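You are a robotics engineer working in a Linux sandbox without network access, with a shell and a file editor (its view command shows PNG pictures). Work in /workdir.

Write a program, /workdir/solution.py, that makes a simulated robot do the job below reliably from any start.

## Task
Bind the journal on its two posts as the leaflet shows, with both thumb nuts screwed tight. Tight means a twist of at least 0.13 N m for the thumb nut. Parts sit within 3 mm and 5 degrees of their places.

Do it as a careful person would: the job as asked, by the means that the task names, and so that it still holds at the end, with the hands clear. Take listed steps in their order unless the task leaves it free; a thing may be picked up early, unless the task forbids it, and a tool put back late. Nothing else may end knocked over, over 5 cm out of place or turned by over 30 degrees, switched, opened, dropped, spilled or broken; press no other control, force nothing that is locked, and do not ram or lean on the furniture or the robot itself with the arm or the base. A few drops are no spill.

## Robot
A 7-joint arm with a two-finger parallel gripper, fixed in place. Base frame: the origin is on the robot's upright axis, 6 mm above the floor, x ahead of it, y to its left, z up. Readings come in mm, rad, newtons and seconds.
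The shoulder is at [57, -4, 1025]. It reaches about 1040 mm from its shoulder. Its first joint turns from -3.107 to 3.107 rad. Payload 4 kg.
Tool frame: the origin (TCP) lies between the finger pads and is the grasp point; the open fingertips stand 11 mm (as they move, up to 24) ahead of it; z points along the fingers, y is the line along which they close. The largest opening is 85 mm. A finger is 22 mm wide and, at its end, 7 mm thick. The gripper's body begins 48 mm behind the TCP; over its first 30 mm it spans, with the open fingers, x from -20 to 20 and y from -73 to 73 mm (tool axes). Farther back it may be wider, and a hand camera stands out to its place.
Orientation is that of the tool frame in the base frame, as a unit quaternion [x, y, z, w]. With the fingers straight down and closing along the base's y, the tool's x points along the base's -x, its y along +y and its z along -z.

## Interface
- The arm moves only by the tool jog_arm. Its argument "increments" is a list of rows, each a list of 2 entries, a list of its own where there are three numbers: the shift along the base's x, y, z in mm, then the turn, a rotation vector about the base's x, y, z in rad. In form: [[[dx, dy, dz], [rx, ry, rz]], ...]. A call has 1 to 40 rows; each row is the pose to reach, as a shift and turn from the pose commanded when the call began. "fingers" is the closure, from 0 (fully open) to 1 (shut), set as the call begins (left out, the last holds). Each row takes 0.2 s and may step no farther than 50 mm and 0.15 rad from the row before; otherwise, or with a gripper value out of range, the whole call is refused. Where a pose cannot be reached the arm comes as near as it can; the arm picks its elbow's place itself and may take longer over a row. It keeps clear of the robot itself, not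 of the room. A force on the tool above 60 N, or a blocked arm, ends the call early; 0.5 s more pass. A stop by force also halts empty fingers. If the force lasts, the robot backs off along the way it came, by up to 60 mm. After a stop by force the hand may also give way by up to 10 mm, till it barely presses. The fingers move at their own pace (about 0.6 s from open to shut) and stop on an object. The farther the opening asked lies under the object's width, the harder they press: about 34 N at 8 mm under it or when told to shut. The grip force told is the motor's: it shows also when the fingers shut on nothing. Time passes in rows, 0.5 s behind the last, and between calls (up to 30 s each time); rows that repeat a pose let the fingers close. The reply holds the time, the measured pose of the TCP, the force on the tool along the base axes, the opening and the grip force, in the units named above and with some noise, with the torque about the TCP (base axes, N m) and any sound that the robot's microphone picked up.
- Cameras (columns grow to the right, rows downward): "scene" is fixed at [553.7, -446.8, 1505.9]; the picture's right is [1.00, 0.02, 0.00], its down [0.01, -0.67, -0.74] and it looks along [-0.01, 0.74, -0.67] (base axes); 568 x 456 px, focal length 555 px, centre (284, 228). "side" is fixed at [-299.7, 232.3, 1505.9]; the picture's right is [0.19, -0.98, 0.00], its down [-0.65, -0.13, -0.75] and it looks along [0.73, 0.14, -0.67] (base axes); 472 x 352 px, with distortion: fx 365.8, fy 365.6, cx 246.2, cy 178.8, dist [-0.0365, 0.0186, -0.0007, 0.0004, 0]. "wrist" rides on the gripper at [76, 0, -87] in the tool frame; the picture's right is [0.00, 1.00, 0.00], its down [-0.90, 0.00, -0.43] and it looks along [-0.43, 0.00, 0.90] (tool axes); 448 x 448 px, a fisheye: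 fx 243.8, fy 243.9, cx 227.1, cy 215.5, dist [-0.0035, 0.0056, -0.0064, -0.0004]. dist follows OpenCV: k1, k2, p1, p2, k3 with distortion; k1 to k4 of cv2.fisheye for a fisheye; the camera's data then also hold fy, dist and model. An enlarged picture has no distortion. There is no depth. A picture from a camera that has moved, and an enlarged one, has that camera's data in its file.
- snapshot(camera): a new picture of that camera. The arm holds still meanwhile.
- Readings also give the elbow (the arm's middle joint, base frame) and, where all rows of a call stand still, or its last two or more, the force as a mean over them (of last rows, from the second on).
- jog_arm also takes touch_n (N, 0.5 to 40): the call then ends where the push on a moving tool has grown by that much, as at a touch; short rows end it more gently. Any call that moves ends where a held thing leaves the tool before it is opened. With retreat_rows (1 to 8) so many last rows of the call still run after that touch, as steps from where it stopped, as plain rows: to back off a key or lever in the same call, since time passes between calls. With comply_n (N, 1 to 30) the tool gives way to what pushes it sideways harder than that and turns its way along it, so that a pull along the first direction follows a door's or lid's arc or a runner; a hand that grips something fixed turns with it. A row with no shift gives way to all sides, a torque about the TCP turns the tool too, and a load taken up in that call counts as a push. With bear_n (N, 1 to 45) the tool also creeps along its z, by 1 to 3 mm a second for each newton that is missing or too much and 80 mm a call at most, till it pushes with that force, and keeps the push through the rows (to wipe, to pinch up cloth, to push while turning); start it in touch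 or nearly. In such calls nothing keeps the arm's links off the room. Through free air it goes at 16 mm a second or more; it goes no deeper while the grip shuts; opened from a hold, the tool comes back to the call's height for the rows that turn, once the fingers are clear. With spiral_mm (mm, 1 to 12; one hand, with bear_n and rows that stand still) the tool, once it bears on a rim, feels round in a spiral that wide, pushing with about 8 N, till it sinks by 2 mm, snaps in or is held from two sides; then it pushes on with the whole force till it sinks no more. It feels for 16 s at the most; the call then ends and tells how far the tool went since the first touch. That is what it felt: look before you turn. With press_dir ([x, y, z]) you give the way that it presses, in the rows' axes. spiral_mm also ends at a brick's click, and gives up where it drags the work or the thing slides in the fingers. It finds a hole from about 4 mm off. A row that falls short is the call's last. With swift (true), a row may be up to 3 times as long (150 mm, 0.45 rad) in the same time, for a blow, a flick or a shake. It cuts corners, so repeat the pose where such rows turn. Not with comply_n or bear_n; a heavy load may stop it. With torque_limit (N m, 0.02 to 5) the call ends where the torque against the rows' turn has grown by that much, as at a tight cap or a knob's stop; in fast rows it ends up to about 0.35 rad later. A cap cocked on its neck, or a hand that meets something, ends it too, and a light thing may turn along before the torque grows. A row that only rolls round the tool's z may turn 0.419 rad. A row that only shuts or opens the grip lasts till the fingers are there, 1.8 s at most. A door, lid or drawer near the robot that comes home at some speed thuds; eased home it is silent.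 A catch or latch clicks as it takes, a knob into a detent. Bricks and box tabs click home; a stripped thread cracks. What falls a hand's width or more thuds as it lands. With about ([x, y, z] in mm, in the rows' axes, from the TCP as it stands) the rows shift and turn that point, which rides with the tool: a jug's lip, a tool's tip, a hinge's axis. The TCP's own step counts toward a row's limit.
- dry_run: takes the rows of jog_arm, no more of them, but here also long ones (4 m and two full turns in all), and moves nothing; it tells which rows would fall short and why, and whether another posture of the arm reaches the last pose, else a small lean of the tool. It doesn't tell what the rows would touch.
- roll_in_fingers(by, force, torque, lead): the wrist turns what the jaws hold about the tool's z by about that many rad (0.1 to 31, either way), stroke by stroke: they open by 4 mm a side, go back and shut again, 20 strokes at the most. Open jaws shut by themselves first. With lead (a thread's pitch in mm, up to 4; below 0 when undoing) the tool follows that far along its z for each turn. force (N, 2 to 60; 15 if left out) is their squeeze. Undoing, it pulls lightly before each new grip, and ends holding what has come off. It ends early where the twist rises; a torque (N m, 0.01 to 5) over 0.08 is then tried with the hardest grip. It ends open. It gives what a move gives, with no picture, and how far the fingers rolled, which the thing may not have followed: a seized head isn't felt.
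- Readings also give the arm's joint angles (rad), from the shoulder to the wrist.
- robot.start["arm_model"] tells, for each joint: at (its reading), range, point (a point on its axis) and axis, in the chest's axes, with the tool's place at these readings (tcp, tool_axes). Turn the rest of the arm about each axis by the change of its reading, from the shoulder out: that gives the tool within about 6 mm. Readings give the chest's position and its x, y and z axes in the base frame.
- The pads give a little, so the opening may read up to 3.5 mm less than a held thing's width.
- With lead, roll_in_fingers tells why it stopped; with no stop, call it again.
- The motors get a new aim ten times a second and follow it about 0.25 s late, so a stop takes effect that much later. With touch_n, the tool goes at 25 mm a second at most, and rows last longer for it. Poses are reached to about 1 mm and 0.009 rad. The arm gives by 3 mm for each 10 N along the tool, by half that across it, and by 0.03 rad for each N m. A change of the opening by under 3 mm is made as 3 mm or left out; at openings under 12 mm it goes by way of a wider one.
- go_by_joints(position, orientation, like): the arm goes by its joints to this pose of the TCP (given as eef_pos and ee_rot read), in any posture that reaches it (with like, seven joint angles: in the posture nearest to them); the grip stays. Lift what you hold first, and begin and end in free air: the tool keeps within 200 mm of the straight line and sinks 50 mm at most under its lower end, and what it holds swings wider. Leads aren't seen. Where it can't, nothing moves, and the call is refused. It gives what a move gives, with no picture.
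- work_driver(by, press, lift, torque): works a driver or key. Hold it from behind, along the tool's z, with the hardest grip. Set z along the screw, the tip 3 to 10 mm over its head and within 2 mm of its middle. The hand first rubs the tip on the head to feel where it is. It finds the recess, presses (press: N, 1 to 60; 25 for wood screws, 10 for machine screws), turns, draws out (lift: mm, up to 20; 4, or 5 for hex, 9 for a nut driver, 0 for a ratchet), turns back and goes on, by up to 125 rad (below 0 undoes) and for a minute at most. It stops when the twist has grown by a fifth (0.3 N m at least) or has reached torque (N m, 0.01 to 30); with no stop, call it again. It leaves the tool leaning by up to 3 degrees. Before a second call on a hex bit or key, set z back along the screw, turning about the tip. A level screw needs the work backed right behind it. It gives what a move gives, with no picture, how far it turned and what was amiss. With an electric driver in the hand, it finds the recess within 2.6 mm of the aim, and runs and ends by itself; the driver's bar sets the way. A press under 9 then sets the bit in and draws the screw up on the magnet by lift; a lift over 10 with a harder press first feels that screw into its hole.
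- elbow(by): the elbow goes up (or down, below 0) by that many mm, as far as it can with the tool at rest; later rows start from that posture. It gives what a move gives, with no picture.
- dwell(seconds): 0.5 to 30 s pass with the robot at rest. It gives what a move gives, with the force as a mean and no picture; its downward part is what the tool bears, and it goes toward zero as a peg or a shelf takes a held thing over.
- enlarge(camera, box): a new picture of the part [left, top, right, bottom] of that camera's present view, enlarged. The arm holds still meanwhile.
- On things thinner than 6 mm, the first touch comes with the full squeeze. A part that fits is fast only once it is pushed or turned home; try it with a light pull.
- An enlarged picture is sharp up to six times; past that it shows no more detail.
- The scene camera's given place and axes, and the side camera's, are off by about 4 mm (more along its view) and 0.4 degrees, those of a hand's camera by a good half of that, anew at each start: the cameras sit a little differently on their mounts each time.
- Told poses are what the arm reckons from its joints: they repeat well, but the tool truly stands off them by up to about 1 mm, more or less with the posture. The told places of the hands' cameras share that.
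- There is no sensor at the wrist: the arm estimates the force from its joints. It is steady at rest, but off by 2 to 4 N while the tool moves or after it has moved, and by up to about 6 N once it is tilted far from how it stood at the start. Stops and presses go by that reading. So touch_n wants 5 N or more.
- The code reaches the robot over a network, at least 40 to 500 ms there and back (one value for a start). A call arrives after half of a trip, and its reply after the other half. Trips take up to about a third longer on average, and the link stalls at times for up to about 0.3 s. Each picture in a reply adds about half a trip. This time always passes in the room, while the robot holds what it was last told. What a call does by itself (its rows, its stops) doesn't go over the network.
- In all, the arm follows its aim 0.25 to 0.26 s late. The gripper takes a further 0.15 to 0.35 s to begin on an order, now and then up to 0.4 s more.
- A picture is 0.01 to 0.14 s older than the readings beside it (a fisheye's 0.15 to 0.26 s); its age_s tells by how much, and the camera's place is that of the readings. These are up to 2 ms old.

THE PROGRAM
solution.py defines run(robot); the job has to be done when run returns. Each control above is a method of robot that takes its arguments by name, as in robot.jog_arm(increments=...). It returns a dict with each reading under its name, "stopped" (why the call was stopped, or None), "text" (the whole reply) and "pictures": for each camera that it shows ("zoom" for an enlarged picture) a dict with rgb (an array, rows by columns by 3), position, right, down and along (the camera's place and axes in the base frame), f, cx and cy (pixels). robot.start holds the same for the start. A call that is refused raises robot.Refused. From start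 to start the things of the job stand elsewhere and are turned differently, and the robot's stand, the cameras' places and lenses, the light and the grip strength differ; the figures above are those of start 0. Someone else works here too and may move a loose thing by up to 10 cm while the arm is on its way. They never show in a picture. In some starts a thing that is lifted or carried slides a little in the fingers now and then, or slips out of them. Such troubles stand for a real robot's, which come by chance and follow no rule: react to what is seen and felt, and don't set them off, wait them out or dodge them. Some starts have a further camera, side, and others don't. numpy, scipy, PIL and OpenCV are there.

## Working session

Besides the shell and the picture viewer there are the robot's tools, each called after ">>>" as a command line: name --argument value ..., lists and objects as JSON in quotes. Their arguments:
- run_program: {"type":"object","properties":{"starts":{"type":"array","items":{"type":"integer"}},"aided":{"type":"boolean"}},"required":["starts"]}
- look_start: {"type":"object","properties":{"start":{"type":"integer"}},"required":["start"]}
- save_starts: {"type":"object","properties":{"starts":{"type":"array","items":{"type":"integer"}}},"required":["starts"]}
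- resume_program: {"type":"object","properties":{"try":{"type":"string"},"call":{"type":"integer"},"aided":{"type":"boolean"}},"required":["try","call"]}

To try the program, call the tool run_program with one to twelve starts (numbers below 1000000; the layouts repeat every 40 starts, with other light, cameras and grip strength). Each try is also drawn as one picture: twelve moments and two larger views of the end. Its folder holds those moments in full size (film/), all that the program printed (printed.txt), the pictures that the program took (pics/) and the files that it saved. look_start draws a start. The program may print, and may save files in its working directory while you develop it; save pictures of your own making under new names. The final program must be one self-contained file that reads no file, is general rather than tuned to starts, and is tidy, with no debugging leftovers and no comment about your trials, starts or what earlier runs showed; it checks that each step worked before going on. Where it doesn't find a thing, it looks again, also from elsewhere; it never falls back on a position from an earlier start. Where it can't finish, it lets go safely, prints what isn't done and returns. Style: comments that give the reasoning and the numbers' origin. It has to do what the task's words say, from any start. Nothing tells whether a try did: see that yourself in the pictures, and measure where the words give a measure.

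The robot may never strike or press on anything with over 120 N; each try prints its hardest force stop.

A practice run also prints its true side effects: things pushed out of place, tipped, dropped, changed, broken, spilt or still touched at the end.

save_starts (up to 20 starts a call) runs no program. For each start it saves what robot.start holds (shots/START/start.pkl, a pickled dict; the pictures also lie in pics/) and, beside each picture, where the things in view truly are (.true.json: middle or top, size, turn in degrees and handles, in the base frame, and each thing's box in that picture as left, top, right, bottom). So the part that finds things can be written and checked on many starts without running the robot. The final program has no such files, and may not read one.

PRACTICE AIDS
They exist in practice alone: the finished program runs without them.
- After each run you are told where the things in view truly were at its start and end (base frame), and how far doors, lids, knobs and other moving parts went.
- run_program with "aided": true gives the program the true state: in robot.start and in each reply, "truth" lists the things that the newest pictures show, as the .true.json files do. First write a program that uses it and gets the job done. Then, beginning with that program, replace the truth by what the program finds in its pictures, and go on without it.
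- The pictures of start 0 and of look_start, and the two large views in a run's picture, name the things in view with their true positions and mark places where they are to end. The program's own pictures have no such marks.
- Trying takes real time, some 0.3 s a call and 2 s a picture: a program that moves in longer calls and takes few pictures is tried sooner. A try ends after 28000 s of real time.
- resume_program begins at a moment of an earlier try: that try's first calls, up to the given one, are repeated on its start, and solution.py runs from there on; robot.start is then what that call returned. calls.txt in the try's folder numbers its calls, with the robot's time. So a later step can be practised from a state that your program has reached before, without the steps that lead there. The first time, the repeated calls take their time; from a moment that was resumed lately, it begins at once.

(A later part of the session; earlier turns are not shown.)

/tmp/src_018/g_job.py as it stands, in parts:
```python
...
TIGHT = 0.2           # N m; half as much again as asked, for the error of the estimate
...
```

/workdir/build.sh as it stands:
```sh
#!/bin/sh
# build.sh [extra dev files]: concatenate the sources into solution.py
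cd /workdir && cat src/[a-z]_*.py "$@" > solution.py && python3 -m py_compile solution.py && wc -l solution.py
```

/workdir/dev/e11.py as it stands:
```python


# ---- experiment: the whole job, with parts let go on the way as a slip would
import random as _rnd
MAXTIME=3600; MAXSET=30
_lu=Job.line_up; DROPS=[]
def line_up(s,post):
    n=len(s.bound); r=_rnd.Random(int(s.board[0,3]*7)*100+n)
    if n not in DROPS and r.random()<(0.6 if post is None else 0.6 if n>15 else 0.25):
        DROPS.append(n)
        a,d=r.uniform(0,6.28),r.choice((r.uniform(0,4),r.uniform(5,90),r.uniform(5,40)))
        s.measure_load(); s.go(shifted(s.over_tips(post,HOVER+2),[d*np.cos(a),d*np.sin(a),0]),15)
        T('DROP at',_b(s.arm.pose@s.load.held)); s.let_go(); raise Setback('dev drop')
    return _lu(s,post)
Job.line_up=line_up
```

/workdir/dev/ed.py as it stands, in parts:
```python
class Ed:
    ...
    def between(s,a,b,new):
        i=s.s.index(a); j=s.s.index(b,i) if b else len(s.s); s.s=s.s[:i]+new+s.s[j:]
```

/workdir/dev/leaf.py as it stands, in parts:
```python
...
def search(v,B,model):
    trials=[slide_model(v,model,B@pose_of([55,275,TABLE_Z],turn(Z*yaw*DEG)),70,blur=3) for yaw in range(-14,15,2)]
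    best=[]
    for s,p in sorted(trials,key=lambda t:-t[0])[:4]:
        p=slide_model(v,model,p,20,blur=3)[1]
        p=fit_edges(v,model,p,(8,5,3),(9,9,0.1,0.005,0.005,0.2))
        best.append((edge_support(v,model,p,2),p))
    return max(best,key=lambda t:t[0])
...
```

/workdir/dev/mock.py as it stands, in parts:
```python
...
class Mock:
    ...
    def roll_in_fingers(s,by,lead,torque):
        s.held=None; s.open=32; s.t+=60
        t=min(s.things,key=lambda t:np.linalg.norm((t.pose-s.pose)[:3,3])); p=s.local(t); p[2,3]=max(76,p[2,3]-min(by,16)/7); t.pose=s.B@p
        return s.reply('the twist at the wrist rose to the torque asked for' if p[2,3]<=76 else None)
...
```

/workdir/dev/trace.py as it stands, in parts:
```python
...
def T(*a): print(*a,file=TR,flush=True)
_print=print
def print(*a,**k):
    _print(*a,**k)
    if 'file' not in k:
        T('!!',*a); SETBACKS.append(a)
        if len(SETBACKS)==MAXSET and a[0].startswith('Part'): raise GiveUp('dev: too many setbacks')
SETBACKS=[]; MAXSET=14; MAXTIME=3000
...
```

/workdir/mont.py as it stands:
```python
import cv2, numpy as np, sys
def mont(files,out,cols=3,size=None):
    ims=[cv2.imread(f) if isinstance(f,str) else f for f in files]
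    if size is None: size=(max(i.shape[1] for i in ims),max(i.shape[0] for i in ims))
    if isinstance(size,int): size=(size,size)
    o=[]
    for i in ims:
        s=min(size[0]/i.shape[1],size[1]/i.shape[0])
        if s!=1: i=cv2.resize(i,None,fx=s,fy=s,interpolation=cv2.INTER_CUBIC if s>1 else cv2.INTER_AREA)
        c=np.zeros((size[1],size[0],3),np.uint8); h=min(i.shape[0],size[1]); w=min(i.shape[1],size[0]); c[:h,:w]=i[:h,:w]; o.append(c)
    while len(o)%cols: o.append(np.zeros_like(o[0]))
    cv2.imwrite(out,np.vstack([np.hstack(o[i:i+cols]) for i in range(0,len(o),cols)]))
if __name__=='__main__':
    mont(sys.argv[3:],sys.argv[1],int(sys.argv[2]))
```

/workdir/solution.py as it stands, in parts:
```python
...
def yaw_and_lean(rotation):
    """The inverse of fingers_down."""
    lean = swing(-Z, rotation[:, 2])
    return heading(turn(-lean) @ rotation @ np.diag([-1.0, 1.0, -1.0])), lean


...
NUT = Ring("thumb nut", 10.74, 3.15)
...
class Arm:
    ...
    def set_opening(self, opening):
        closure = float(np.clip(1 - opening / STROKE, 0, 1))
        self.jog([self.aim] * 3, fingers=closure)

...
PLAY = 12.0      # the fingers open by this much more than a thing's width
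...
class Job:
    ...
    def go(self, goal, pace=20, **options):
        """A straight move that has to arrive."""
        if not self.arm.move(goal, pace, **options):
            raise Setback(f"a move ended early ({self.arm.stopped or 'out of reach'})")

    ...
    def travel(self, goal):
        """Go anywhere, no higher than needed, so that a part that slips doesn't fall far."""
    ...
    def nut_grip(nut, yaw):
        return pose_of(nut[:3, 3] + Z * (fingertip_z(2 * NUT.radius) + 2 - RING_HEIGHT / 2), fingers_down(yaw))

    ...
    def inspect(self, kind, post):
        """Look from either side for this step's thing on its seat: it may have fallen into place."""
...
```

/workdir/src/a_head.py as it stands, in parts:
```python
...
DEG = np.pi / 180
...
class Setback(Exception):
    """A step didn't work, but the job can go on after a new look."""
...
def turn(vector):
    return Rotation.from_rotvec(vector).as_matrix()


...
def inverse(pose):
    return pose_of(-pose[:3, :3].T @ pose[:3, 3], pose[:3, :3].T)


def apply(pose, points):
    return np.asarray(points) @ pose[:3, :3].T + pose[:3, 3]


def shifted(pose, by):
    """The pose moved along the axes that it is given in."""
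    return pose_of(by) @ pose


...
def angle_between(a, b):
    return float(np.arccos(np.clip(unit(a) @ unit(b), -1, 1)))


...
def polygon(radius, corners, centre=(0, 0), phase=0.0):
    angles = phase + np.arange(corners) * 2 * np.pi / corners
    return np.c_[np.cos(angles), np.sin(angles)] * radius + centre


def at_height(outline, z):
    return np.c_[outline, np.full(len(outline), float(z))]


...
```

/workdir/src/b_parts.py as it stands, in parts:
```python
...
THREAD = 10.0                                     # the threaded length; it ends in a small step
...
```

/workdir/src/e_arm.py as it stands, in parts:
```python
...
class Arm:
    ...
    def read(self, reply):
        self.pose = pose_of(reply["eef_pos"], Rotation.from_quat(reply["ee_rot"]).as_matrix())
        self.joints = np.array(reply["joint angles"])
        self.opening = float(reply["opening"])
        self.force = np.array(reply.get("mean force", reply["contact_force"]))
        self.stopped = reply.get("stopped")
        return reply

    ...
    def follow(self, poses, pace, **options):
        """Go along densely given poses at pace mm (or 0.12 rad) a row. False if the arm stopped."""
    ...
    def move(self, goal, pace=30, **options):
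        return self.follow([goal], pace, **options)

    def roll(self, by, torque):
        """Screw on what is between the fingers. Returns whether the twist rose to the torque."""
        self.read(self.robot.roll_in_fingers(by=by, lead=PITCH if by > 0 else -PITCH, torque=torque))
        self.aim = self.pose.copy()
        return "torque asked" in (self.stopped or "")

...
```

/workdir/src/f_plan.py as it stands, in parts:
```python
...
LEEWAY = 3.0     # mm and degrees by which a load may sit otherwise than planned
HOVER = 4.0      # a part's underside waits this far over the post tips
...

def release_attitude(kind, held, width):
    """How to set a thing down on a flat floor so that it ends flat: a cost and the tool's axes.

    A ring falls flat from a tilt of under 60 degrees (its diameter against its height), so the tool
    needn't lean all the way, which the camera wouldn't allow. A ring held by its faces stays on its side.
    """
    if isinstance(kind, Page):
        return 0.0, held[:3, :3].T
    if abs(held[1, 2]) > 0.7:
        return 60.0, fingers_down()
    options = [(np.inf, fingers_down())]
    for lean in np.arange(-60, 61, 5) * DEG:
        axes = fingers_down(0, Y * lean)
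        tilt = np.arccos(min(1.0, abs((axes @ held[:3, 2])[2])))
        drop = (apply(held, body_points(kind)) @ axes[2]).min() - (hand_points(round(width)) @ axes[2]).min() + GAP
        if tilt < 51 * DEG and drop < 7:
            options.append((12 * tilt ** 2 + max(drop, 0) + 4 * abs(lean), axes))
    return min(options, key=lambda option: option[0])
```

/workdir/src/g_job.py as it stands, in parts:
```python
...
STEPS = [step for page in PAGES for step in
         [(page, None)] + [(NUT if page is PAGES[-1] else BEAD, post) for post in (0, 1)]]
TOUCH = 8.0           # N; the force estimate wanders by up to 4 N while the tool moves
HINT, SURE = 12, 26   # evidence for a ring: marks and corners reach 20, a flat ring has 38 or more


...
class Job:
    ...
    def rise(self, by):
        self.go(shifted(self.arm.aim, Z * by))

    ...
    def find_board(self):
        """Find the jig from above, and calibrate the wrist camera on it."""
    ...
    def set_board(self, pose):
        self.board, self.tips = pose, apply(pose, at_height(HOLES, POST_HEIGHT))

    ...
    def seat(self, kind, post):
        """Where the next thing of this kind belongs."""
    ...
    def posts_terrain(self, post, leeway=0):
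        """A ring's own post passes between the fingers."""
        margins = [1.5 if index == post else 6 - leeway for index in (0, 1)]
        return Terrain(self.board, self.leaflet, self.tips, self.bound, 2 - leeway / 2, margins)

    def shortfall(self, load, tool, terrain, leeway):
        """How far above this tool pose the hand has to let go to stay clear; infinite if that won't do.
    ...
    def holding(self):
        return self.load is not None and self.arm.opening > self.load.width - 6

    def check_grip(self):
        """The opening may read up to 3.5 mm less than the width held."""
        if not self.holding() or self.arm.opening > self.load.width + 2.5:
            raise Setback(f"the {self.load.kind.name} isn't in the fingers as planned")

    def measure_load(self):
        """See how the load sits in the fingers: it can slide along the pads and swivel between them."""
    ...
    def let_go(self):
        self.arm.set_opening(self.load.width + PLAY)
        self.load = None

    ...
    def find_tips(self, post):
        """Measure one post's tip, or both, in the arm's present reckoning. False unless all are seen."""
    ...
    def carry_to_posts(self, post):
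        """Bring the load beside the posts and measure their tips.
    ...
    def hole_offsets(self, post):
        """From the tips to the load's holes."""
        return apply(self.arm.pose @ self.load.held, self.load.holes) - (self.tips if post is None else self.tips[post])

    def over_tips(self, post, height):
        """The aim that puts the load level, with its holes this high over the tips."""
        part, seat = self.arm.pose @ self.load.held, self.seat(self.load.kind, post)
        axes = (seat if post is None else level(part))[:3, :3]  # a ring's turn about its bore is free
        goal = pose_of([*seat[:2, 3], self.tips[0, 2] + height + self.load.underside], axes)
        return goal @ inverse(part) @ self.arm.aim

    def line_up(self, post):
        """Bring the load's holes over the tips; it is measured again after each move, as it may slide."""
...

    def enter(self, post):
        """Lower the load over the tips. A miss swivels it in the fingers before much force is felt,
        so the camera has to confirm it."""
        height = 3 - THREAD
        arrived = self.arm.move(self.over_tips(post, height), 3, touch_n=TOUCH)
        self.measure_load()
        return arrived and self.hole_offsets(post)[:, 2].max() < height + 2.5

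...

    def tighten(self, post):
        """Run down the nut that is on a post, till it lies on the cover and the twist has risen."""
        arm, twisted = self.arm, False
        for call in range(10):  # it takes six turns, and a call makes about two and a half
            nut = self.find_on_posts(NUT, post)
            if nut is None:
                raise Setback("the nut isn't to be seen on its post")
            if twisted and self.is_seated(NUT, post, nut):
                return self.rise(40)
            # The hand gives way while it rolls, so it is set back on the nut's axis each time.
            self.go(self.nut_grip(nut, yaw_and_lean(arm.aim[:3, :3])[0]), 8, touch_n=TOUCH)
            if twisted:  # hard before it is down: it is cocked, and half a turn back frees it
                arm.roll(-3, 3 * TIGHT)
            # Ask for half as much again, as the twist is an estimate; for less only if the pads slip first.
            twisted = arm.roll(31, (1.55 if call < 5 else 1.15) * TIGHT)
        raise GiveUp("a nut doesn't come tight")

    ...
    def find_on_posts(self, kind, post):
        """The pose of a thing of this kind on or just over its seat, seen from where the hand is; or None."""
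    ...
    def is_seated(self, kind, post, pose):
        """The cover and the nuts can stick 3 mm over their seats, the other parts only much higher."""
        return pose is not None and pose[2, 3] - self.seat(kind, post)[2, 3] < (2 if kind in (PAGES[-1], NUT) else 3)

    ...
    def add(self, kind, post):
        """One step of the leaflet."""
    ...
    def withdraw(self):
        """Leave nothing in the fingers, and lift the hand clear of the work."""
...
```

```bash
cd /workdir && python3 dev/lib.py 033_start28 319,326,327,328,335,336,337,341,342,343,348,353 4 330; grep -A25 "blue page doesn't" runs/033_start28/trace.txt | sed 's/| moment[^|]*|//; s/eef_pos//; s/contact_force/F/' | cut -c1-130 | tail -14
```

```text
look_closely[c691 v393 0.0s] blue page [134.7  31.2   3.8] y-21 t1.1 e0 sup0.39 
plan_grasp[c691 v393 0.1s] [145.   27.1  28.8] y-66 t1.1 held [-8.16  8.17 24.76] sk0.0 direct True
measure_load[c696 v394 0.0s] [-7.32  8.39 24.35] sk0.2 sup0.84 part [134.7  30.3  34. ] y-21 t1.2 F[ 0.6  0.1 -0.6]
pick[c696 v394 0.4s] open 35.3 q[-0.05  1.62 -2.46]
find_tips[c700 v396 0.1s] True [-36.01 -39.7  -36.29  44.47] sup0.88 
measure_load[c701 v397 0.0s] [-7.38  8.87 24.33] sk0.3 sup0.84 part [-102.5   48.5   94.9] y0 t0.4 F[ 1.8  1.3 -0.6]
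measure_load[c703 v398 0.0s] [-7.99  9.04 24.79] sk0.3 sup0.84 part [-1.   2.8 87.9] y0 t0.2 F[-0.2  0.4  0.5]
measure_load[c705 v399 0.1s] [-7.63  9.21 24.44] sk0.1 sup0.60 part [-0.3  2.  77. ] y0 t0.5 F[-0.4  0.2 -0.1]
  call 706 jog_arm {'touch_n': 6} : [366.2, 332.4, 864.0] | F: [-0.3, 0.0, 0.1]  opening: 35.3 | stopped in row 6: TOUCH
measure_load[c707 v400 0.0s] [-7.72  9.14 24.64] sk0.2 sup0.79 part [-0.7  2.4 74.1] y1 t0.3 F[-0.3  0.   0.1]
find_tips[c709 v402 0.1s] True [-35.94 -40.91 -36.19  43.13] sup0.79 off [  0.61   0.85 -10.15   0.14   1.18  -9.85]
measure_load[c711 v403 0.0s] [-7.55  9.34 24.62] sk0.2 sup0.81 part [-0.2  1.2 68.9] y0 t0.4 F[-0.4  1.2  0. ]
find_on_posts[c715 v404 0.0s] [ 0.4  1.5 58.3] y-0 t1.4 sup0.39
add[c715 v404 22.8s] ==== 13 blue page done at 986 s, wall 2421
```

View /tmp/a.png

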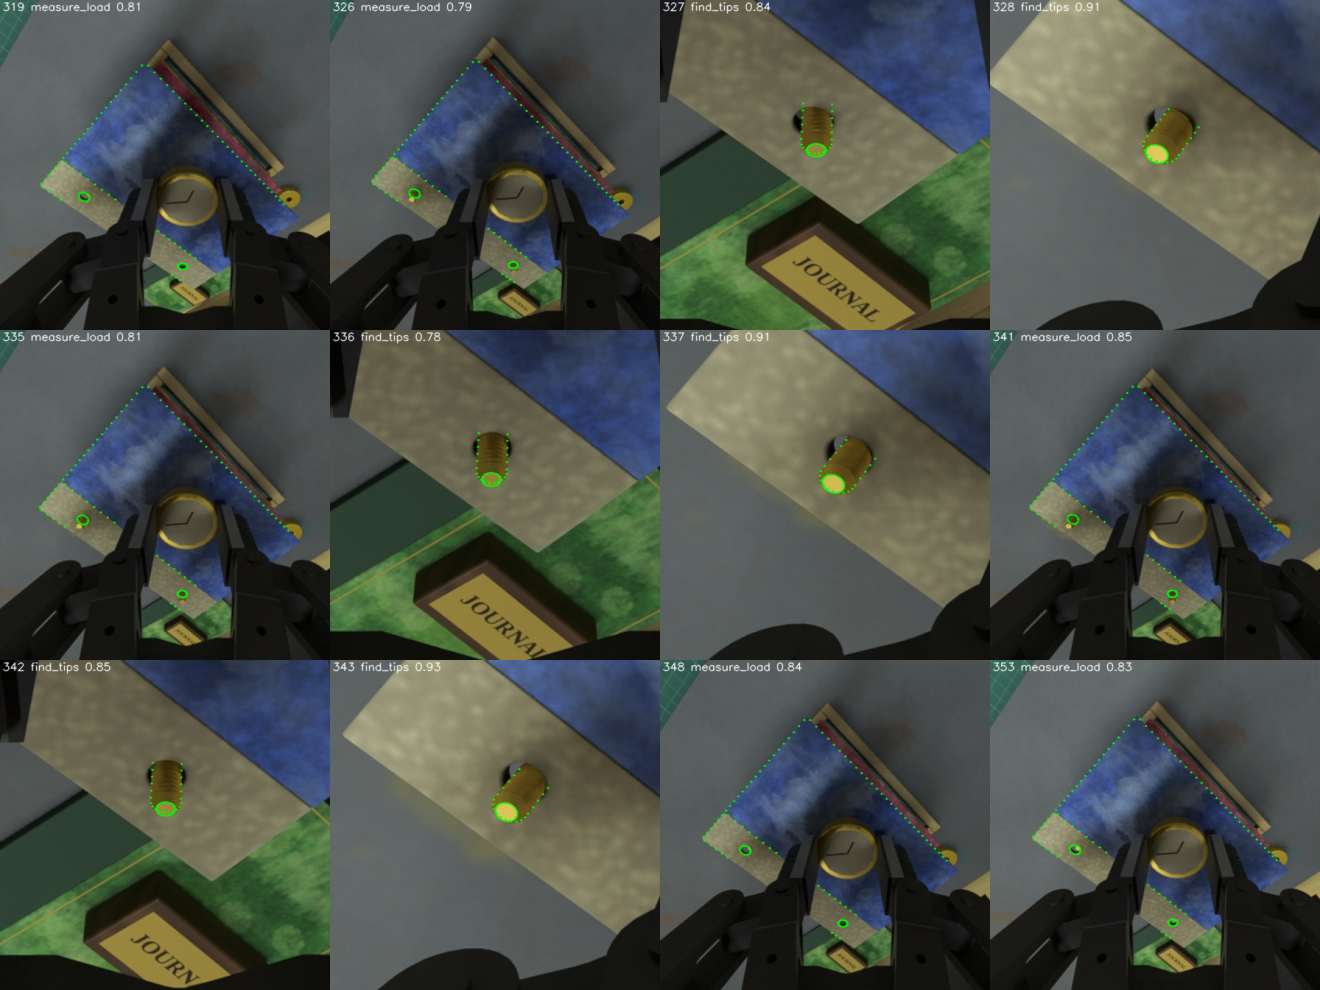

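```bash
cd /workdir && python3 - <<'E'
import glob,re,collections
C=collections.defaultdict(collections.Counter)
for f in sorted(glob.glob('runs/0[23][138]_*/trace.txt')):
    if '028_start44' in f: continue
    t=open(f).read()
    for m in re.finditer(r'(?s)(.*?)==== (\d+) (.*?) done',t):
        body,name=m.group(1),m.group(3)
        k='bead' if 'bead' in name else 'nut' if 'nut' in name else 'page'
        C[k+' catches'][body.count("'touch_n': 6")]+=1
        L=body.split('\n')
        C[k+' enter fails'][sum("'touch_n': 8" in a and b.startswith('measure_load') and bool(re.search(r' 8[2-7]\.\d? *\] y',b)) for a,b in zip(L,L[1:]))]+=1
for k,v in C.items(): print(k,sorted(v.items()))
E
grep -B14 -A6 "teal page isn't in its" runs/033_start29/trace.txt | sed 's/| moment[^|]*|//; s/eef_pos//; s/contact_force/F/' | cut -c1-130;  grep -B6 -A22 "hand met" runs/033_start127/trace.txt | sed 's/| moment[^|]*|//; s/eef_pos//; s/contact_force/F/' | cut -c1-150
```

```text
page catches [(0, 154), (1, 58), (2, 11), (3, 4), (4, 2), (6, 1), (7, 1)]
page enter fails [(0, 227), (1, 3), (3, 1)]
bead catches [(0, 204), (1, 130), (2, 29), (3, 13), (4, 6), (5, 2), (6, 1), (8, 1), (9, 1)]
bead enter fails [(0, 380), (1, 6), (3, 1)]
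nut catches [(0, 3), (1, 62), (2, 4), (3, 2), (4, 3)]
nut enter fails [(0, 74)]
plan_grasp[c96 v69 0.4s] [272.9  91.1  29.2] y-67 t7.0 held [15.07 -2.95 23.93] sk7.1 direct True
look_closely[c100 v70 0.1s] teal page [280.1  80.3   3.5] y128 t0.5 e0 sup0.32 
plan_grasp[c100 v70 0.3s] [273.7  87.4  29.1] y-67 t7.0 held [12.08 -2.96 24.31] sk6.6 direct True
measure_load[c105 v71 0.0s] [12.97 -2.7  25.23] sk6.6 sup0.90 part [280.5  79.3  32.4] y128 t0.4 F[0.3 0.6 0.6]
pick[c105 v71 1.0s] open 37.7 q[ 0.44  0.56 -2.1 ]
find_tips[c109 v73 0.1s] True [-35.75 -43.07 -35.95  41.03] sup0.87 
measure_load[c110 v74 0.0s] [13.02 -3.4  25.04] sk6.5 sup0.88 part [ 25.8 -17.6  94.4] y-0 t0.4 F[-0.9  0.4  0.2]
measure_load[c112 v75 0.0s] [13.01 -3.05 25.22] sk6.5 sup0.82 part [-0.  -1.2 87.9] y0 t0.2 F[-1.7 -0.6  0.7]
measure_load[c114 v76 0.1s] [13.09 -3.15 25.2 ] sk6.6 sup0.42 part [ 0.2 -0.1 77.1] y0 t0.1 F[-1.7 -0.4  1.1]
measure_load[c116 v77 0.0s] [12.9  -3.   24.68] sk8.3 sup0.75 part [-0.1 -1.2 73.2] y0 t2.1 F[-1.4 -0.9  5.5]
find_tips[c118 v79 0.1s] True [-35.49 -42.65 -35.4   41.53] sup0.77 off [ -0.42  -0.57 -10.23  -0.75  -0.55  -9.77]
measure_load[c120 v80 0.0s] [13.03 -2.86 24.54] sk8.7 sup0.76 part [-0.7 -0.7 66.2] y0 t0.3 F[-1.1 -0.1  0.3]
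  call 121 jog_arm {'touch_n': 8.0} : [457.9, 403.7, 796.4] | F: [-1.5, 0.4, -0.2]  opening: 37.1 | stopped in row 9: TOUCH
find_on_posts[c124 v81 0.1s] [ 0.2 -0.  11.2] y-2 t0.7 sup0.50
!! Part 1: the teal page isn't in its place.
find_on_posts[c128 v82 0.1s] [ 0.2  1.3 11.2] y-3 t0.5 sup0.38
find_rings[c151 v104 9.5s] hints 
find_rings[c169 v121 1.2s] hints 
survey[c170 v121 14.5s] False 10 beads 2 nuts: brown [-385.2  -72.8    1.4] y-113 t12.4 e0; teal [-0.1  1.8 12.1] y-2 t0.1 e0; yel
take_stock[c170 v121 14.5s] 10 beads 2 nuts 6 pages
plan_grasp[c170 v121 0.1s] [11.4  1.3 36.5] y163 t0.1 held [11.11 -2.98 24.42] sk0.0 direct True
survey[c212 v109 4.1s] False 6 beads 2 nuts: pink [ 395.8 -102.2    0.7] y-123 t10.7 e0; bead [228.7  77.1   5. ] y-0 t0.2 e63; bead [  82.7 -160.3   
take_stock[c212 v109 4.1s] 6 beads 2 nuts 6 pages
plan_grasp[c212 v109 0.1s] [-159.4   79.6   28.3] y92 t0.4 held [ -0.01 -11.51  24.86] sk0.0 direct True
look_closely[c215 v110 0.1s] yellow page [-169.8   78.5    3.9] y2 t0.4 e0 sup0.22 
plan_grasp[c215 v110 0.1s] [-158.5   78.9   28.8] y92 t0.4 held [ -0.01 -11.52  24.86] sk0.0 direct True
  call 217 jog_arm {'touch_n': 8.0} : [462.6, 424.5, 785.3] | F: [-0.4, 1.3, -0.6]  opening: 46.4 | stopped in row 6: TOUCH
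!! Part 7: the hand met something on its way down to the yellow page.
find_on_posts[c223 v111 0.1s] None sup0.28
find_on_posts[c226 v112 0.0s] None sup0.25
find_rings[c242 v127 1.0s] hints 
find_rings[c250 v134 0.5s] hints 
survey[c251 v134 15.9s] False 6 beads 2 nuts: pink [ 396.2 -102.4    0.9] y-123 t10.6 e0; bead [229.  77.   5.] y-0 t0.2 e65; bead [  82.9 -160.4    5
take_stock[c251 v134 15.9s] 6 beads 2 nuts 6 pages
plan_grasp[c251 v134 0.1s] [-112.7   70.1   27.9] y-179 t0.4 held [11.51 -0.01 24.86] sk0.0 direct True
look_closely[c254 v135 0.1s] yellow page [-123.4   68.9    3.3] y1 t0.3 e0 sup0.15 
plan_grasp[c254 v135 0.1s] [-111.9   69.2   28.1] y-179 t0.3 held [11.49  0.01 24.86] sk0.0 direct True
measure_load[c259 v136 0.0s] [11.53 -0.12 24.34] sk0.3 sup0.75 part [-123.6   68.4   33.7] y1 t0.3 F[ 1.7 -0.2 -1.6]
pick[c259 v136 0.4s] open 34.0 q[-0.39  1.31  1.39]
  call 260 jog_arm {} : [489.2, 384.2, 851.9] | F: [1.0, 0.0, 0.4]  opening: 16.8 | stopped in row 3: the held thing left the tool; the commanded pose
!! Part 7: a move ended early (stopped in row 3: the held thing left the tool; the commanded pose is now the measured one).
find_on_posts[c266 v137 0.1s] None sup0.34
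find_on_posts[c269 v138 0.1s] None sup0.21
find_rings[c285 v153 0.9s] hints 
find_rings[c293 v160 0.5s] hints 
survey[c294 v160 15.9s] False 6 beads 2 nuts: pink [ 395.8 -102.5    1.5] y-123 t10.7 e0; bead [229.   77.1   5. ] y-0 t0.2 e66; bead [  82.7 -160.2  
take_stock[c294 v160 15.9s] 6 beads 2 nuts 6 pages
plan_grasp[c294 v160 0.1s] [-113.3   68.1   28.3] y-179 t0.4 held [11.52 -0.01 24.86] sk0.0 direct True
look_closely[c297 v161 0.1s] yellow page [-124.1   67.     3.3] y1 t0.4 e0 sup0.18 
plan_grasp[c297 v161 0.1s] [-112.5   67.5   28.2] y-179 t0.4 held [11.49  0.01 24.86] sk0.0 direct True
```

```bash
cd /workdir && cp -r src /tmp/src_033 && python3 - <<'E'
from dev.ed import Ed
with Ed('src/f_plan.py') as e:
    e.rep('''def release_attitude(''','''def tries_round(true_tries, radius):
    """Sideways shifts for repeated tries: none at first, then all round, in case the measurement is biased."""
    return np.r_[np.zeros((true_tries, 3)), at_height(polygon(radius, 4), 0)]


def release_attitude(''')
with Ed('src/g_job.py') as e:
    e.between('''    def enter(self, post):''','''    def tighten(self, post):''','''    def feel_down(self, post, heights, shift, pace, touch):
        """Take the load through these heights over the tips, shifted sideways. False at a touch."""
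        return self.arm.follow([shifted(self.over_tips(post, height), shift) for height in heights], pace, touch_n=touch)

    def enter(self, post, shift):
        """Lower the load over the tips. A miss swivels it in the fingers before much force is felt,
        so the camera has to confirm it."""
        height = 3 - THREAD
        arrived = self.feel_down(post, (HOVER / 2, height), shift, 3, TOUCH)
        self.measure_load()
        return arrived and self.hole_offsets(post)[:, 2].max() < height + 2.5

    def pass_step(self, post, release):
        """Where the thread ends, a hole catches on the post unless it is central to half a millimetre.
        A caught load is at a known height to the tips, so one view then gives its offset precisely."""
        arm, load = self.arm, self.load
        for shift in tries_round(4, 0.6):
            self.feel_down(post, (1.5 - THREAD, max(-5 - THREAD, release - 1)), shift, 1.5, LIGHT_TOUCH)
            eye = self.measure_load().eye
            part, excess = arm.pose @ load.held, self.hole_offsets(post)[:, 2] + THREAD
            if excess.max() < -1.5:
                return True
            if abs(excess.mean()) < 2:
                ray = apply(part, load.holes).mean(0) - eye
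                load.held = inverse(arm.pose) @ shifted(part, -excess.mean() * ray / ray[2])
                self.find_tips(post)
        return False

    def slide_home(self, post, release):
        """Take the load down the posts to the height of release. It isn't drawn off again if it sticks:
        a hole that is pulled up a post may jam and lift the journal out of the jig."""
        arm = self.arm
        for attempt in range(3):
            height = self.hole_offsets(post)[:, 2].mean()
            if height < release + (3 if attempt else 1) or not self.holding():
                return
            if attempt:
                if not self.bound:  # the first page has met a rail, so it takes the journal to the jig's middle
                    self.set_board(self.board)
                height += 2
                arm.follow([shifted(arm.aim, Z * 2), self.over_tips(post, height)], 1.5, touch_n=TOUCH)
            rest = height - release - 0.5
            arm.move(shifted(arm.aim, -Z * rest), 8 if rest > 10 else 2, touch_n=TOUCH)

    def thread(self, post):
        """Put the load on the posts, lower it to its seat, let go and see that it lies there."""
        arm, load = self.arm, self.load
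        for shift in tries_round(2, 0.8):
            self.carry_to_posts(post)
            self.line_up(post)
            above = arm.aim
            release = self.seat(load.kind, post)[2, 3] - load.underside - self.tips[0, 2]
            release += self.shortfall(load, self.over_tips(post, release), self.posts_terrain(post, LEEWAY), LEEWAY)
            if release > -THREAD - 2:
                raise Setback(f"the {load.kind.name} has slid too far in the fingers")
            if self.enter(post, shift) and self.pass_step(post, release):
                break
            self.check_grip()
            self.rise(above[2, 3] - arm.aim[2, 3])
        else:
            raise Setback(f"the {load.kind.name} doesn't go on the posts")
        self.slide_home(post, release)
        self.let_go()
        self.rise(above[2, 3] + 8 - arm.aim[2, 3])
        if not self.is_seated(load.kind, post, self.find_on_posts(load.kind, post)):
            raise Setback(f"the {load.kind.name} isn't in its place")

    def start_nut(self, post):
        """Set the nut on the thread, some 5 mm down the post, and give it half a turn."""
        self.carry_to_posts(post)
        for shift in tries_round(1, 0.8):  # off centre, it catches on the chamfer after 1 or 2 mm
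            self.line_up(post)
            self.feel_down(post, (HOVER / 2, -THREAD), shift, 1.5, LIGHT_TOUCH)
            self.measure_load()
            tilt = angle_between((self.arm.pose @ self.load.held)[:3, 2], Z)
            if self.hole_offsets(post)[0, 2] < -3.5 and tilt < 6 * DEG:
                break
        else:
            raise Setback("the nut doesn't sit square on the post")
        self.arm.roll(3, TIGHT)
        self.load = None

''')
    e.rep('''TOUCH = 8.0           # N; the force estimate wanders by up to 4 N while the tool moves
HINT, SURE = 12, 26   # evidence''','''TOUCH = 8.0           # N; the force estimate wanders by up to 4 N while the tool moves
LIGHT_TOUCH = 6.0     # for short, slow moves
HINT, SURE = 12, 26   # evidence''')
E
grep -n "touch_n': 8" runs/033_*/trace.txt | wc -l; python3 - <<'E'
import glob,re
for f in sorted(glob.glob('runs/0[23][138]_*/trace.txt')):
    L=open(f).read().split('\n')
    for i,l in enumerate(L[:-2]):
        if "'touch_n': 8" in l and L[i+1].startswith('find_on_posts'): print(f[5:17],l[l.index('stopped in'):],L[i+1][13:70],L[i+2][:60])
E
./build.sh dev/trace.py && timeout 500 python3 dev/mock.py | tail -3
```

```text
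12
028_start54/ stopped in row 10: TOUCH [c68 v42 0.0s] [0.5 0.4 6.2] y0 t0.4 sup0.29 add[c68 v42 7.3s] ==== 1 teal page done at 98 s, wall 112
033_start29/ stopped in row 9: TOUCH [c124 v81 0.1s] [ 0.2 -0.  11.2] y-2 t0.7 sup0.50 !! Part 1: the teal page isn't in its place.
033_start29/ stopped in row 10: TOUCH [c194 v130 0.1s] [ 0.6 -0.9  8.4] y-2 t2.2 sup0.28 add[c194 v130 46.5s] ==== 1 teal page done at 205 s, wall 35
1937 solution.py
The journal is bound and both nuts are tight.
1036.4000000000003 [('teal', 6), ('brown', 19), ('yellow', 32), ('pink', 45), ('blue', 58), ('front', 71), ('spacer', 37), ('spacer', 37), ('spacer', 50), ('spacer', 24), ('spacer', 50), ('spacer', 11), ('spacer', 63), ('spacer', 11), ('spacer', 24), ('spacer', 63), ('thumb', 76), ('thumb', 76)]
```

```bash
cd /workdir && sed -i 's/if height < release + (3 if attempt else 1)/if height < release + (2 if attempt else 1)/' src/g_job.py && cat > dev/e14.py <<'E'


# ---- experiment: the first page comes down on a rail
import random as _rnd
_sh=Job.slide_home
def slide_home(s,post,release):
    if post is None and not SETBACKS:
        a=_rnd.Random(int(s.board[0,3])).uniform(0,6.28)
        s.arm.move(s.over_tips(post,release+13),8,touch_n=8)
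        s.arm.move(shifted(s.arm.aim,[4*np.cos(a),4*np.sin(a),0]),1,touch_n=8); T('pushed',a)
    return _sh(s,post,release)
Job.slide_home=slide_home
def _run(robot):
    j=Job(robot); JOB[0]=j; j.find_board()
    for k,p in STEPS[:2]: j.add(k,p)
    j.withdraw()
E
./build.sh dev/trace.py dev/e14.py
```

```text
1953 solution.py
```

>>> run_program --starts '[69,66,64]'

```text
start 69: the program ran to its end; ended at 284 s after 225 calls; force stops 0; side effects: none; picture: runs/034_start69/film.png
truly, at the start (base frame, mm): teal journal page middle [771.0, 253.0, 766.0], turned 86.0 degrees; spacer bead middle [495.0, 188.0, 765.0], turned -26.0 degrees; spacer bead middle [456.0, 210.0, 765.0], turned -16.0 degrees; brown journal page middle [104.0, 595.0, 765.0], turned -152.0 degrees; spacer bead middle [566.0, 205.0, 765.0], turned -123.0 degrees; spacer bead middle [414.0, 272.0, 765.0], turned 26.0 degrees; yellow journal page middle [367.0, 576.0, 766.0], turned -37.0 degrees; spacer bead middle [529.0, 230.0, 765.0], turned -129.0 degrees; spacer bead middle [770.0, 388.0, 747.0], turned -135.0 degrees; pink journal page middle [702.0, 106.0, 765.0], turned 35.0 degrees; spacer bead middle [554.0, 370.0, 765.0], turned 141.0 degrees; spacer bead middle [523.0, 126.0, 747.0], turned 19.0 degrees; blue journal page middle [267.0, 658.0, 766.0], turned -38.0 degrees; spacer bead middle [322.0, 292.0, 747.0], turned -1.0 degrees; spacer bead middle [585.0, 338.0, 765.0], turned -174.0 degrees; front cover middle [231.0, 443.0, 766.0], turned 159.0 degrees
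truly, at the end (base frame, mm): teal journal page middle [452.0, 409.0, 769.0], turned -38.0 degrees; spacer bead middle [495.0, 188.0, 765.0], turned -26.0 degrees; spacer bead middle [456.0, 210.0, 765.0], turned -16.0 degrees; brown journal page middle [104.0, 595.0, 765.0], turned -152.0 degrees; spacer bead middle [566.0, 205.0, 765.0], turned -123.0 degrees; spacer bead middle [414.0, 272.0, 765.0], turned 26.0 degrees; yellow journal page middle [367.0, 576.0, 766.0], turned -37.0 degrees; spacer bead middle [529.0, 230.0, 765.0], turned -129.0 degrees; spacer bead middle [770.0, 388.0, 747.0], turned -135.0 degrees; pink journal page middle [702.0, 106.0, 765.0], turned 35.0 degrees; spacer bead middle [398.0, 398.0, 771.0], turned 142.0 degrees; spacer bead middle [523.0, 126.0, 747.0], turned 19.0 degrees; blue journal page middle [267.0, 658.0, 766.0], turned -38.0 degrees; spacer bead middle [322.0, 292.0, 747.0], turned -1.0 degrees; spacer bead middle [585.0, 338.0, 765.0], turned -174.0 degrees; front cover middle [231.0, 443.0, 766.0], turned 159.0 degrees
Part 2: the spacer bead isn't in the fingers as planned.

start 66: the program ran to its end; ended at 202 s after 184 calls; force stops 0; side effects: none; picture: runs/034_start66/film.png
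truly, at the start (base frame, mm): teal journal page middle [787.0, 225.0, 763.0], turned -39.0 degrees; spacer bead middle [473.0, 232.0, 762.0], turned 66.0 degrees; spacer bead middle [456.0, 189.0, 744.0], turned 168.0 degrees; brown journal page middle [160.0, 494.0, 763.0], turned 48.0 degrees; spacer bead middle [641.0, 280.0, 762.0], turned -135.0 degrees; spacer bead middle [352.0, 284.0, 744.0], turned -112.0 degrees; yellow journal page middle [437.0, 539.0, 763.0], turned -40.0 degrees; spacer bead middle [404.0, 296.0, 762.0], turned -147.0 degrees; spacer bead middle [460.0, 267.0, 762.0], turned -44.0 degrees; pink journal page middle [729.0, 44.0, 763.0], turned -169.0 degrees; spacer bead middle [623.0, 336.0, 762.0], turned 110.0 degrees; spacer bead middle [670.0, 170.0, 762.0], turned -117.0 degrees; blue journal page middle [340.0, 626.0, 763.0], turned -41.0 degrees; spacer bead middle [617.0, 223.0, 762.0], turned 29.0 degrees; spacer bead middle [660.0, 376.0, 762.0], turned 138.0 degrees; front cover middle [317.0, 380.0, 763.0], turned -57.0 degrees
truly, at the end (base frame, mm): teal journal page middle [512.0, 367.0, 766.0], turned -42.0 degrees; spacer bead middle [473.0, 232.0, 762.0], turned 66.0 degrees; spacer bead middle [456.0, 189.0, 744.0], turned 168.0 degrees; brown journal page middle [160.0, 494.0, 763.0], turned 48.0 degrees; spacer bead middle [641.0, 280.0, 762.0], turned -135.0 degrees; spacer bead middle [352.0, 284.0, 744.0], turned -112.0 degrees; yellow journal page middle [437.0, 539.0, 763.0], turned -40.0 degrees; spacer bead middle [404.0, 296.0, 762.0], turned -147.0 degrees; spacer bead middle [458.0, 360.0, 768.0], turned -62.0 degrees; pink journal page middle [729.0, 44.0, 763.0], turned -169.0 degrees; spacer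 bead middle [600.0, 287.0, 762.0], turned 100.0 degrees; spacer bead middle [671.0, 170.0, 762.0], turned -117.0 degrees; blue journal page middle [340.0, 626.0, 763.0], turned -41.0 degrees; spacer bead middle [617.0, 223.0, 762.0], turned 29.0 degrees; spacer bead middle [660.0, 376.0, 762.0], turned 138.0 degrees; front cover middle [317.0, 380.0, 763.0], turned -57.0 degrees
Part 2: the spacer bead isn't in the fingers as planned.

start 64: the program ran to its end; ended at 143 s after 103 calls; force stops 0; side effects: none; picture: runs/034_start64/film.png
truly, at the start (base frame, mm): teal journal page middle [706.0, 178.0, 760.0], turned 72.0 degrees; spacer bead middle [433.0, 237.0, 758.0], turned -28.0 degrees; spacer bead middle [428.0, 191.0, 758.0], turned -149.0 degrees; brown journal page middle [53.0, 475.0, 760.0], turned -55.0 degrees; spacer bead middle [492.0, 163.0, 758.0], turned -142.0 degrees; spacer bead middle [585.0, 234.0, 758.0], turned 111.0 degrees; yellow journal page middle [284.0, 499.0, 760.0], turned -38.0 degrees; spacer bead middle [271.0, 247.0, 758.0], turned -120.0 degrees; spacer bead middle [341.0, 171.0, 758.0], turned -178.0 degrees; pink journal page middle [564.0, 59.0, 760.0], turned 67.0 degrees; spacer bead middle [487.0, 269.0, 758.0], turned 167.0 degrees; spacer bead middle [480.0, 202.0, 758.0], turned -24.0 degrees; blue journal page middle [184.0, 582.0, 760.0], turned -39.0 degrees; spacer bead middle [519.0, 242.0, 758.0], turned -117.0 degrees; spacer bead middle [513.0, 345.0, 758.0], turned 140.0 degrees; front cover middle [156.0, 380.0, 759.0], turned -37.0 degrees
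truly, at the end (base frame, mm): teal journal page middle [365.0, 331.0, 763.0], turned -40.0 degrees; spacer bead middle [311.0, 321.0, 764.0], turned -15.0 degrees; spacer bead middle [428.0, 191.0, 758.0], turned -149.0 degrees; brown journal page middle [53.0, 475.0, 760.0], turned -55.0 degrees; spacer bead middle [492.0, 163.0, 758.0], turned -142.0 degrees; spacer bead middle [585.0, 234.0, 758.0], turned 111.0 degrees; yellow journal page middle [284.0, 499.0, 760.0], turned -38.0 degrees; spacer bead middle [271.0, 247.0, 758.0], turned -120.0 degrees; spacer bead middle [341.0, 171.0, 758.0], turned -178.0 degrees; pink journal page middle [564.0, 59.0, 760.0], turned 67.0 degrees; spacer bead middle [487.0, 269.0, 758.0], turned 167.0 degrees; spacer bead middle [480.0, 202.0, 758.0], turned -24.0 degrees; blue journal page middle [184.0, 582.0, 760.0], turned -39.0 degrees; spacer bead middle [519.0, 242.0, 758.0], turned -117.0 degrees; spacer bead middle [513.0, 345.0, 758.0], turned 140.0 degrees; front cover middle [156.0, 380.0, 759.0], turned -37.0 degrees
```

```bash
cd /workdir && for d in runs/034_*; do echo $d; grep -A12 "^pushed" $d/trace.txt | sed 's/| moment[^|]*|//; s/eef_pos//; s/contact_force/F/' | grep -v "^plan\|^look\|^pick\|^measure" | cut -c1-130; done
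```

```text
runs/034_start64
pushed 4.923808001992859
  call 74 jog_arm {'touch_n': 8.0} : [374.5, 320.5, 789.7] | F: [0.2, 1.2, 2.4]  opening: 37.4 | stopped in row 3: TOUCH
find_on_posts[c79 v48 0.1s] [-0.2  0.1  6. ] y-0 t0.3 sup0.22
add[c79 v48 25.4s] ==== 1 teal page done at 115 s, wall 145
find_tips[c89 v51 0.0s] True [-34.85 -42.25] sup1.00 
runs/034_start66
pushed 0.11923807052142509
  call 108 jog_arm {'touch_n': 8.0} : [525.4, 361.1, 796.8] | F: [3.2, 0.8, 3.9]  opening: 37.4 | stopped in row 3: TOUCH
find_on_posts[c115 v66 0.1s] [ 1.1 -1.5  6.3] y0 t1.3 sup0.37
add[c115 v66 11.2s] ==== 1 teal page done at 125 s, wall 182
!! Part 2: the spacer bead isn't in the fingers as planned.
find_on_posts[c128 v68 0.0s] None sup0.30
find_on_posts[c131 v69 0.0s] None sup0.29
find_rings[c148 v85 1.2s] hints 
find_rings[c157 v93 0.6s] hints 
survey[c158 v93 6.8s] False 10 beads 2 nuts: pink [378.9 -98.9   5.2] y-127 t0.3 e0; bead [  29.9 -111.8    5. ] y0 t0.1 e63; bead
runs/034_start69
pushed 1.1962783792274276
  call 112 jog_arm {'touch_n': 8.0} : [460.7, 403.6, 797.1] | F: [-0.5, -2.0, 1.7]  opening: 37.6 | stopped in row 3: TOUCH
find_on_posts[c117 v71 0.1s] [0.4 0.4 6.1] y1 t1.0 sup0.32
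add[c117 v71 11.3s] ==== 1 teal page done at 151 s, wall 206
!! Part 2: the spacer bead isn't in the fingers as planned.
find_on_posts[c129 v73 0.0s] None sup0.39
find_on_posts[c132 v74 0.0s] None sup0.26
find_rings[c152 v93 1.3s] hints 
find_rings[c161 v101 0.6s] hints 
survey[c162 v101 6.6s] False 10 beads 2 nuts: pink [386.7 -80.8   3.5] y74 t12.1 e0; bead [  59.8 -132.6    5. ] y0 t0.1 e57; bead
```

```bash
cd /workdir && cat > dev/e15.py <<'E'


# ---- experiment: try both nuts again at the end
_wd=Job.withdraw
def withdraw(s):
    if len(s.bound)==18:
        for post in (0,1):
            s.bound.pop()
        for post in (0,1):
            pose=s.inspect(NUT,post)
            g=[shifted(s.nut_grip(pose,yaw*DEG),Z*22) for yaw in range(0,360,30)]
            s.arm.set_opening(2*NUT.radius+PLAY); s.travel(min(g,key=s.arm.strain))
            s.go(s.nut_grip(s.find_on_posts(NUT,post),yaw_and_lean(s.arm.aim[:3,:3])[0]),8,touch_n=8)
            r=s.arm.robot.roll_in_fingers(by=3,lead=0.8,torque=0.16); s.arm.read(r); s.arm.aim=s.arm.pose.copy()
            _print('recheck',r.get('fingers rolled'),r.get('strokes'),r['stopped']); s.rise(40)
    _wd(s)
Job.withdraw=withdraw
E
./build.sh dev/trace.py dev/e11.py dev/e15.py; tail -5 solution.py
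```

```text
1969 solution.py
            s.go(s.nut_grip(s.find_on_posts(NUT,post),yaw_and_lean(s.arm.aim[:3,:3])[0]),8,touch_n=8)
            r=s.arm.robot.roll_in_fingers(by=3,lead=0.8,torque=0.16); s.arm.read(r); s.arm.aim=s.arm.pose.copy()
            _print('recheck',r.get('fingers rolled'),r.get('strokes'),r['stopped']); s.rise(40)
    _wd(s)
Job.withdraw=withdraw
```

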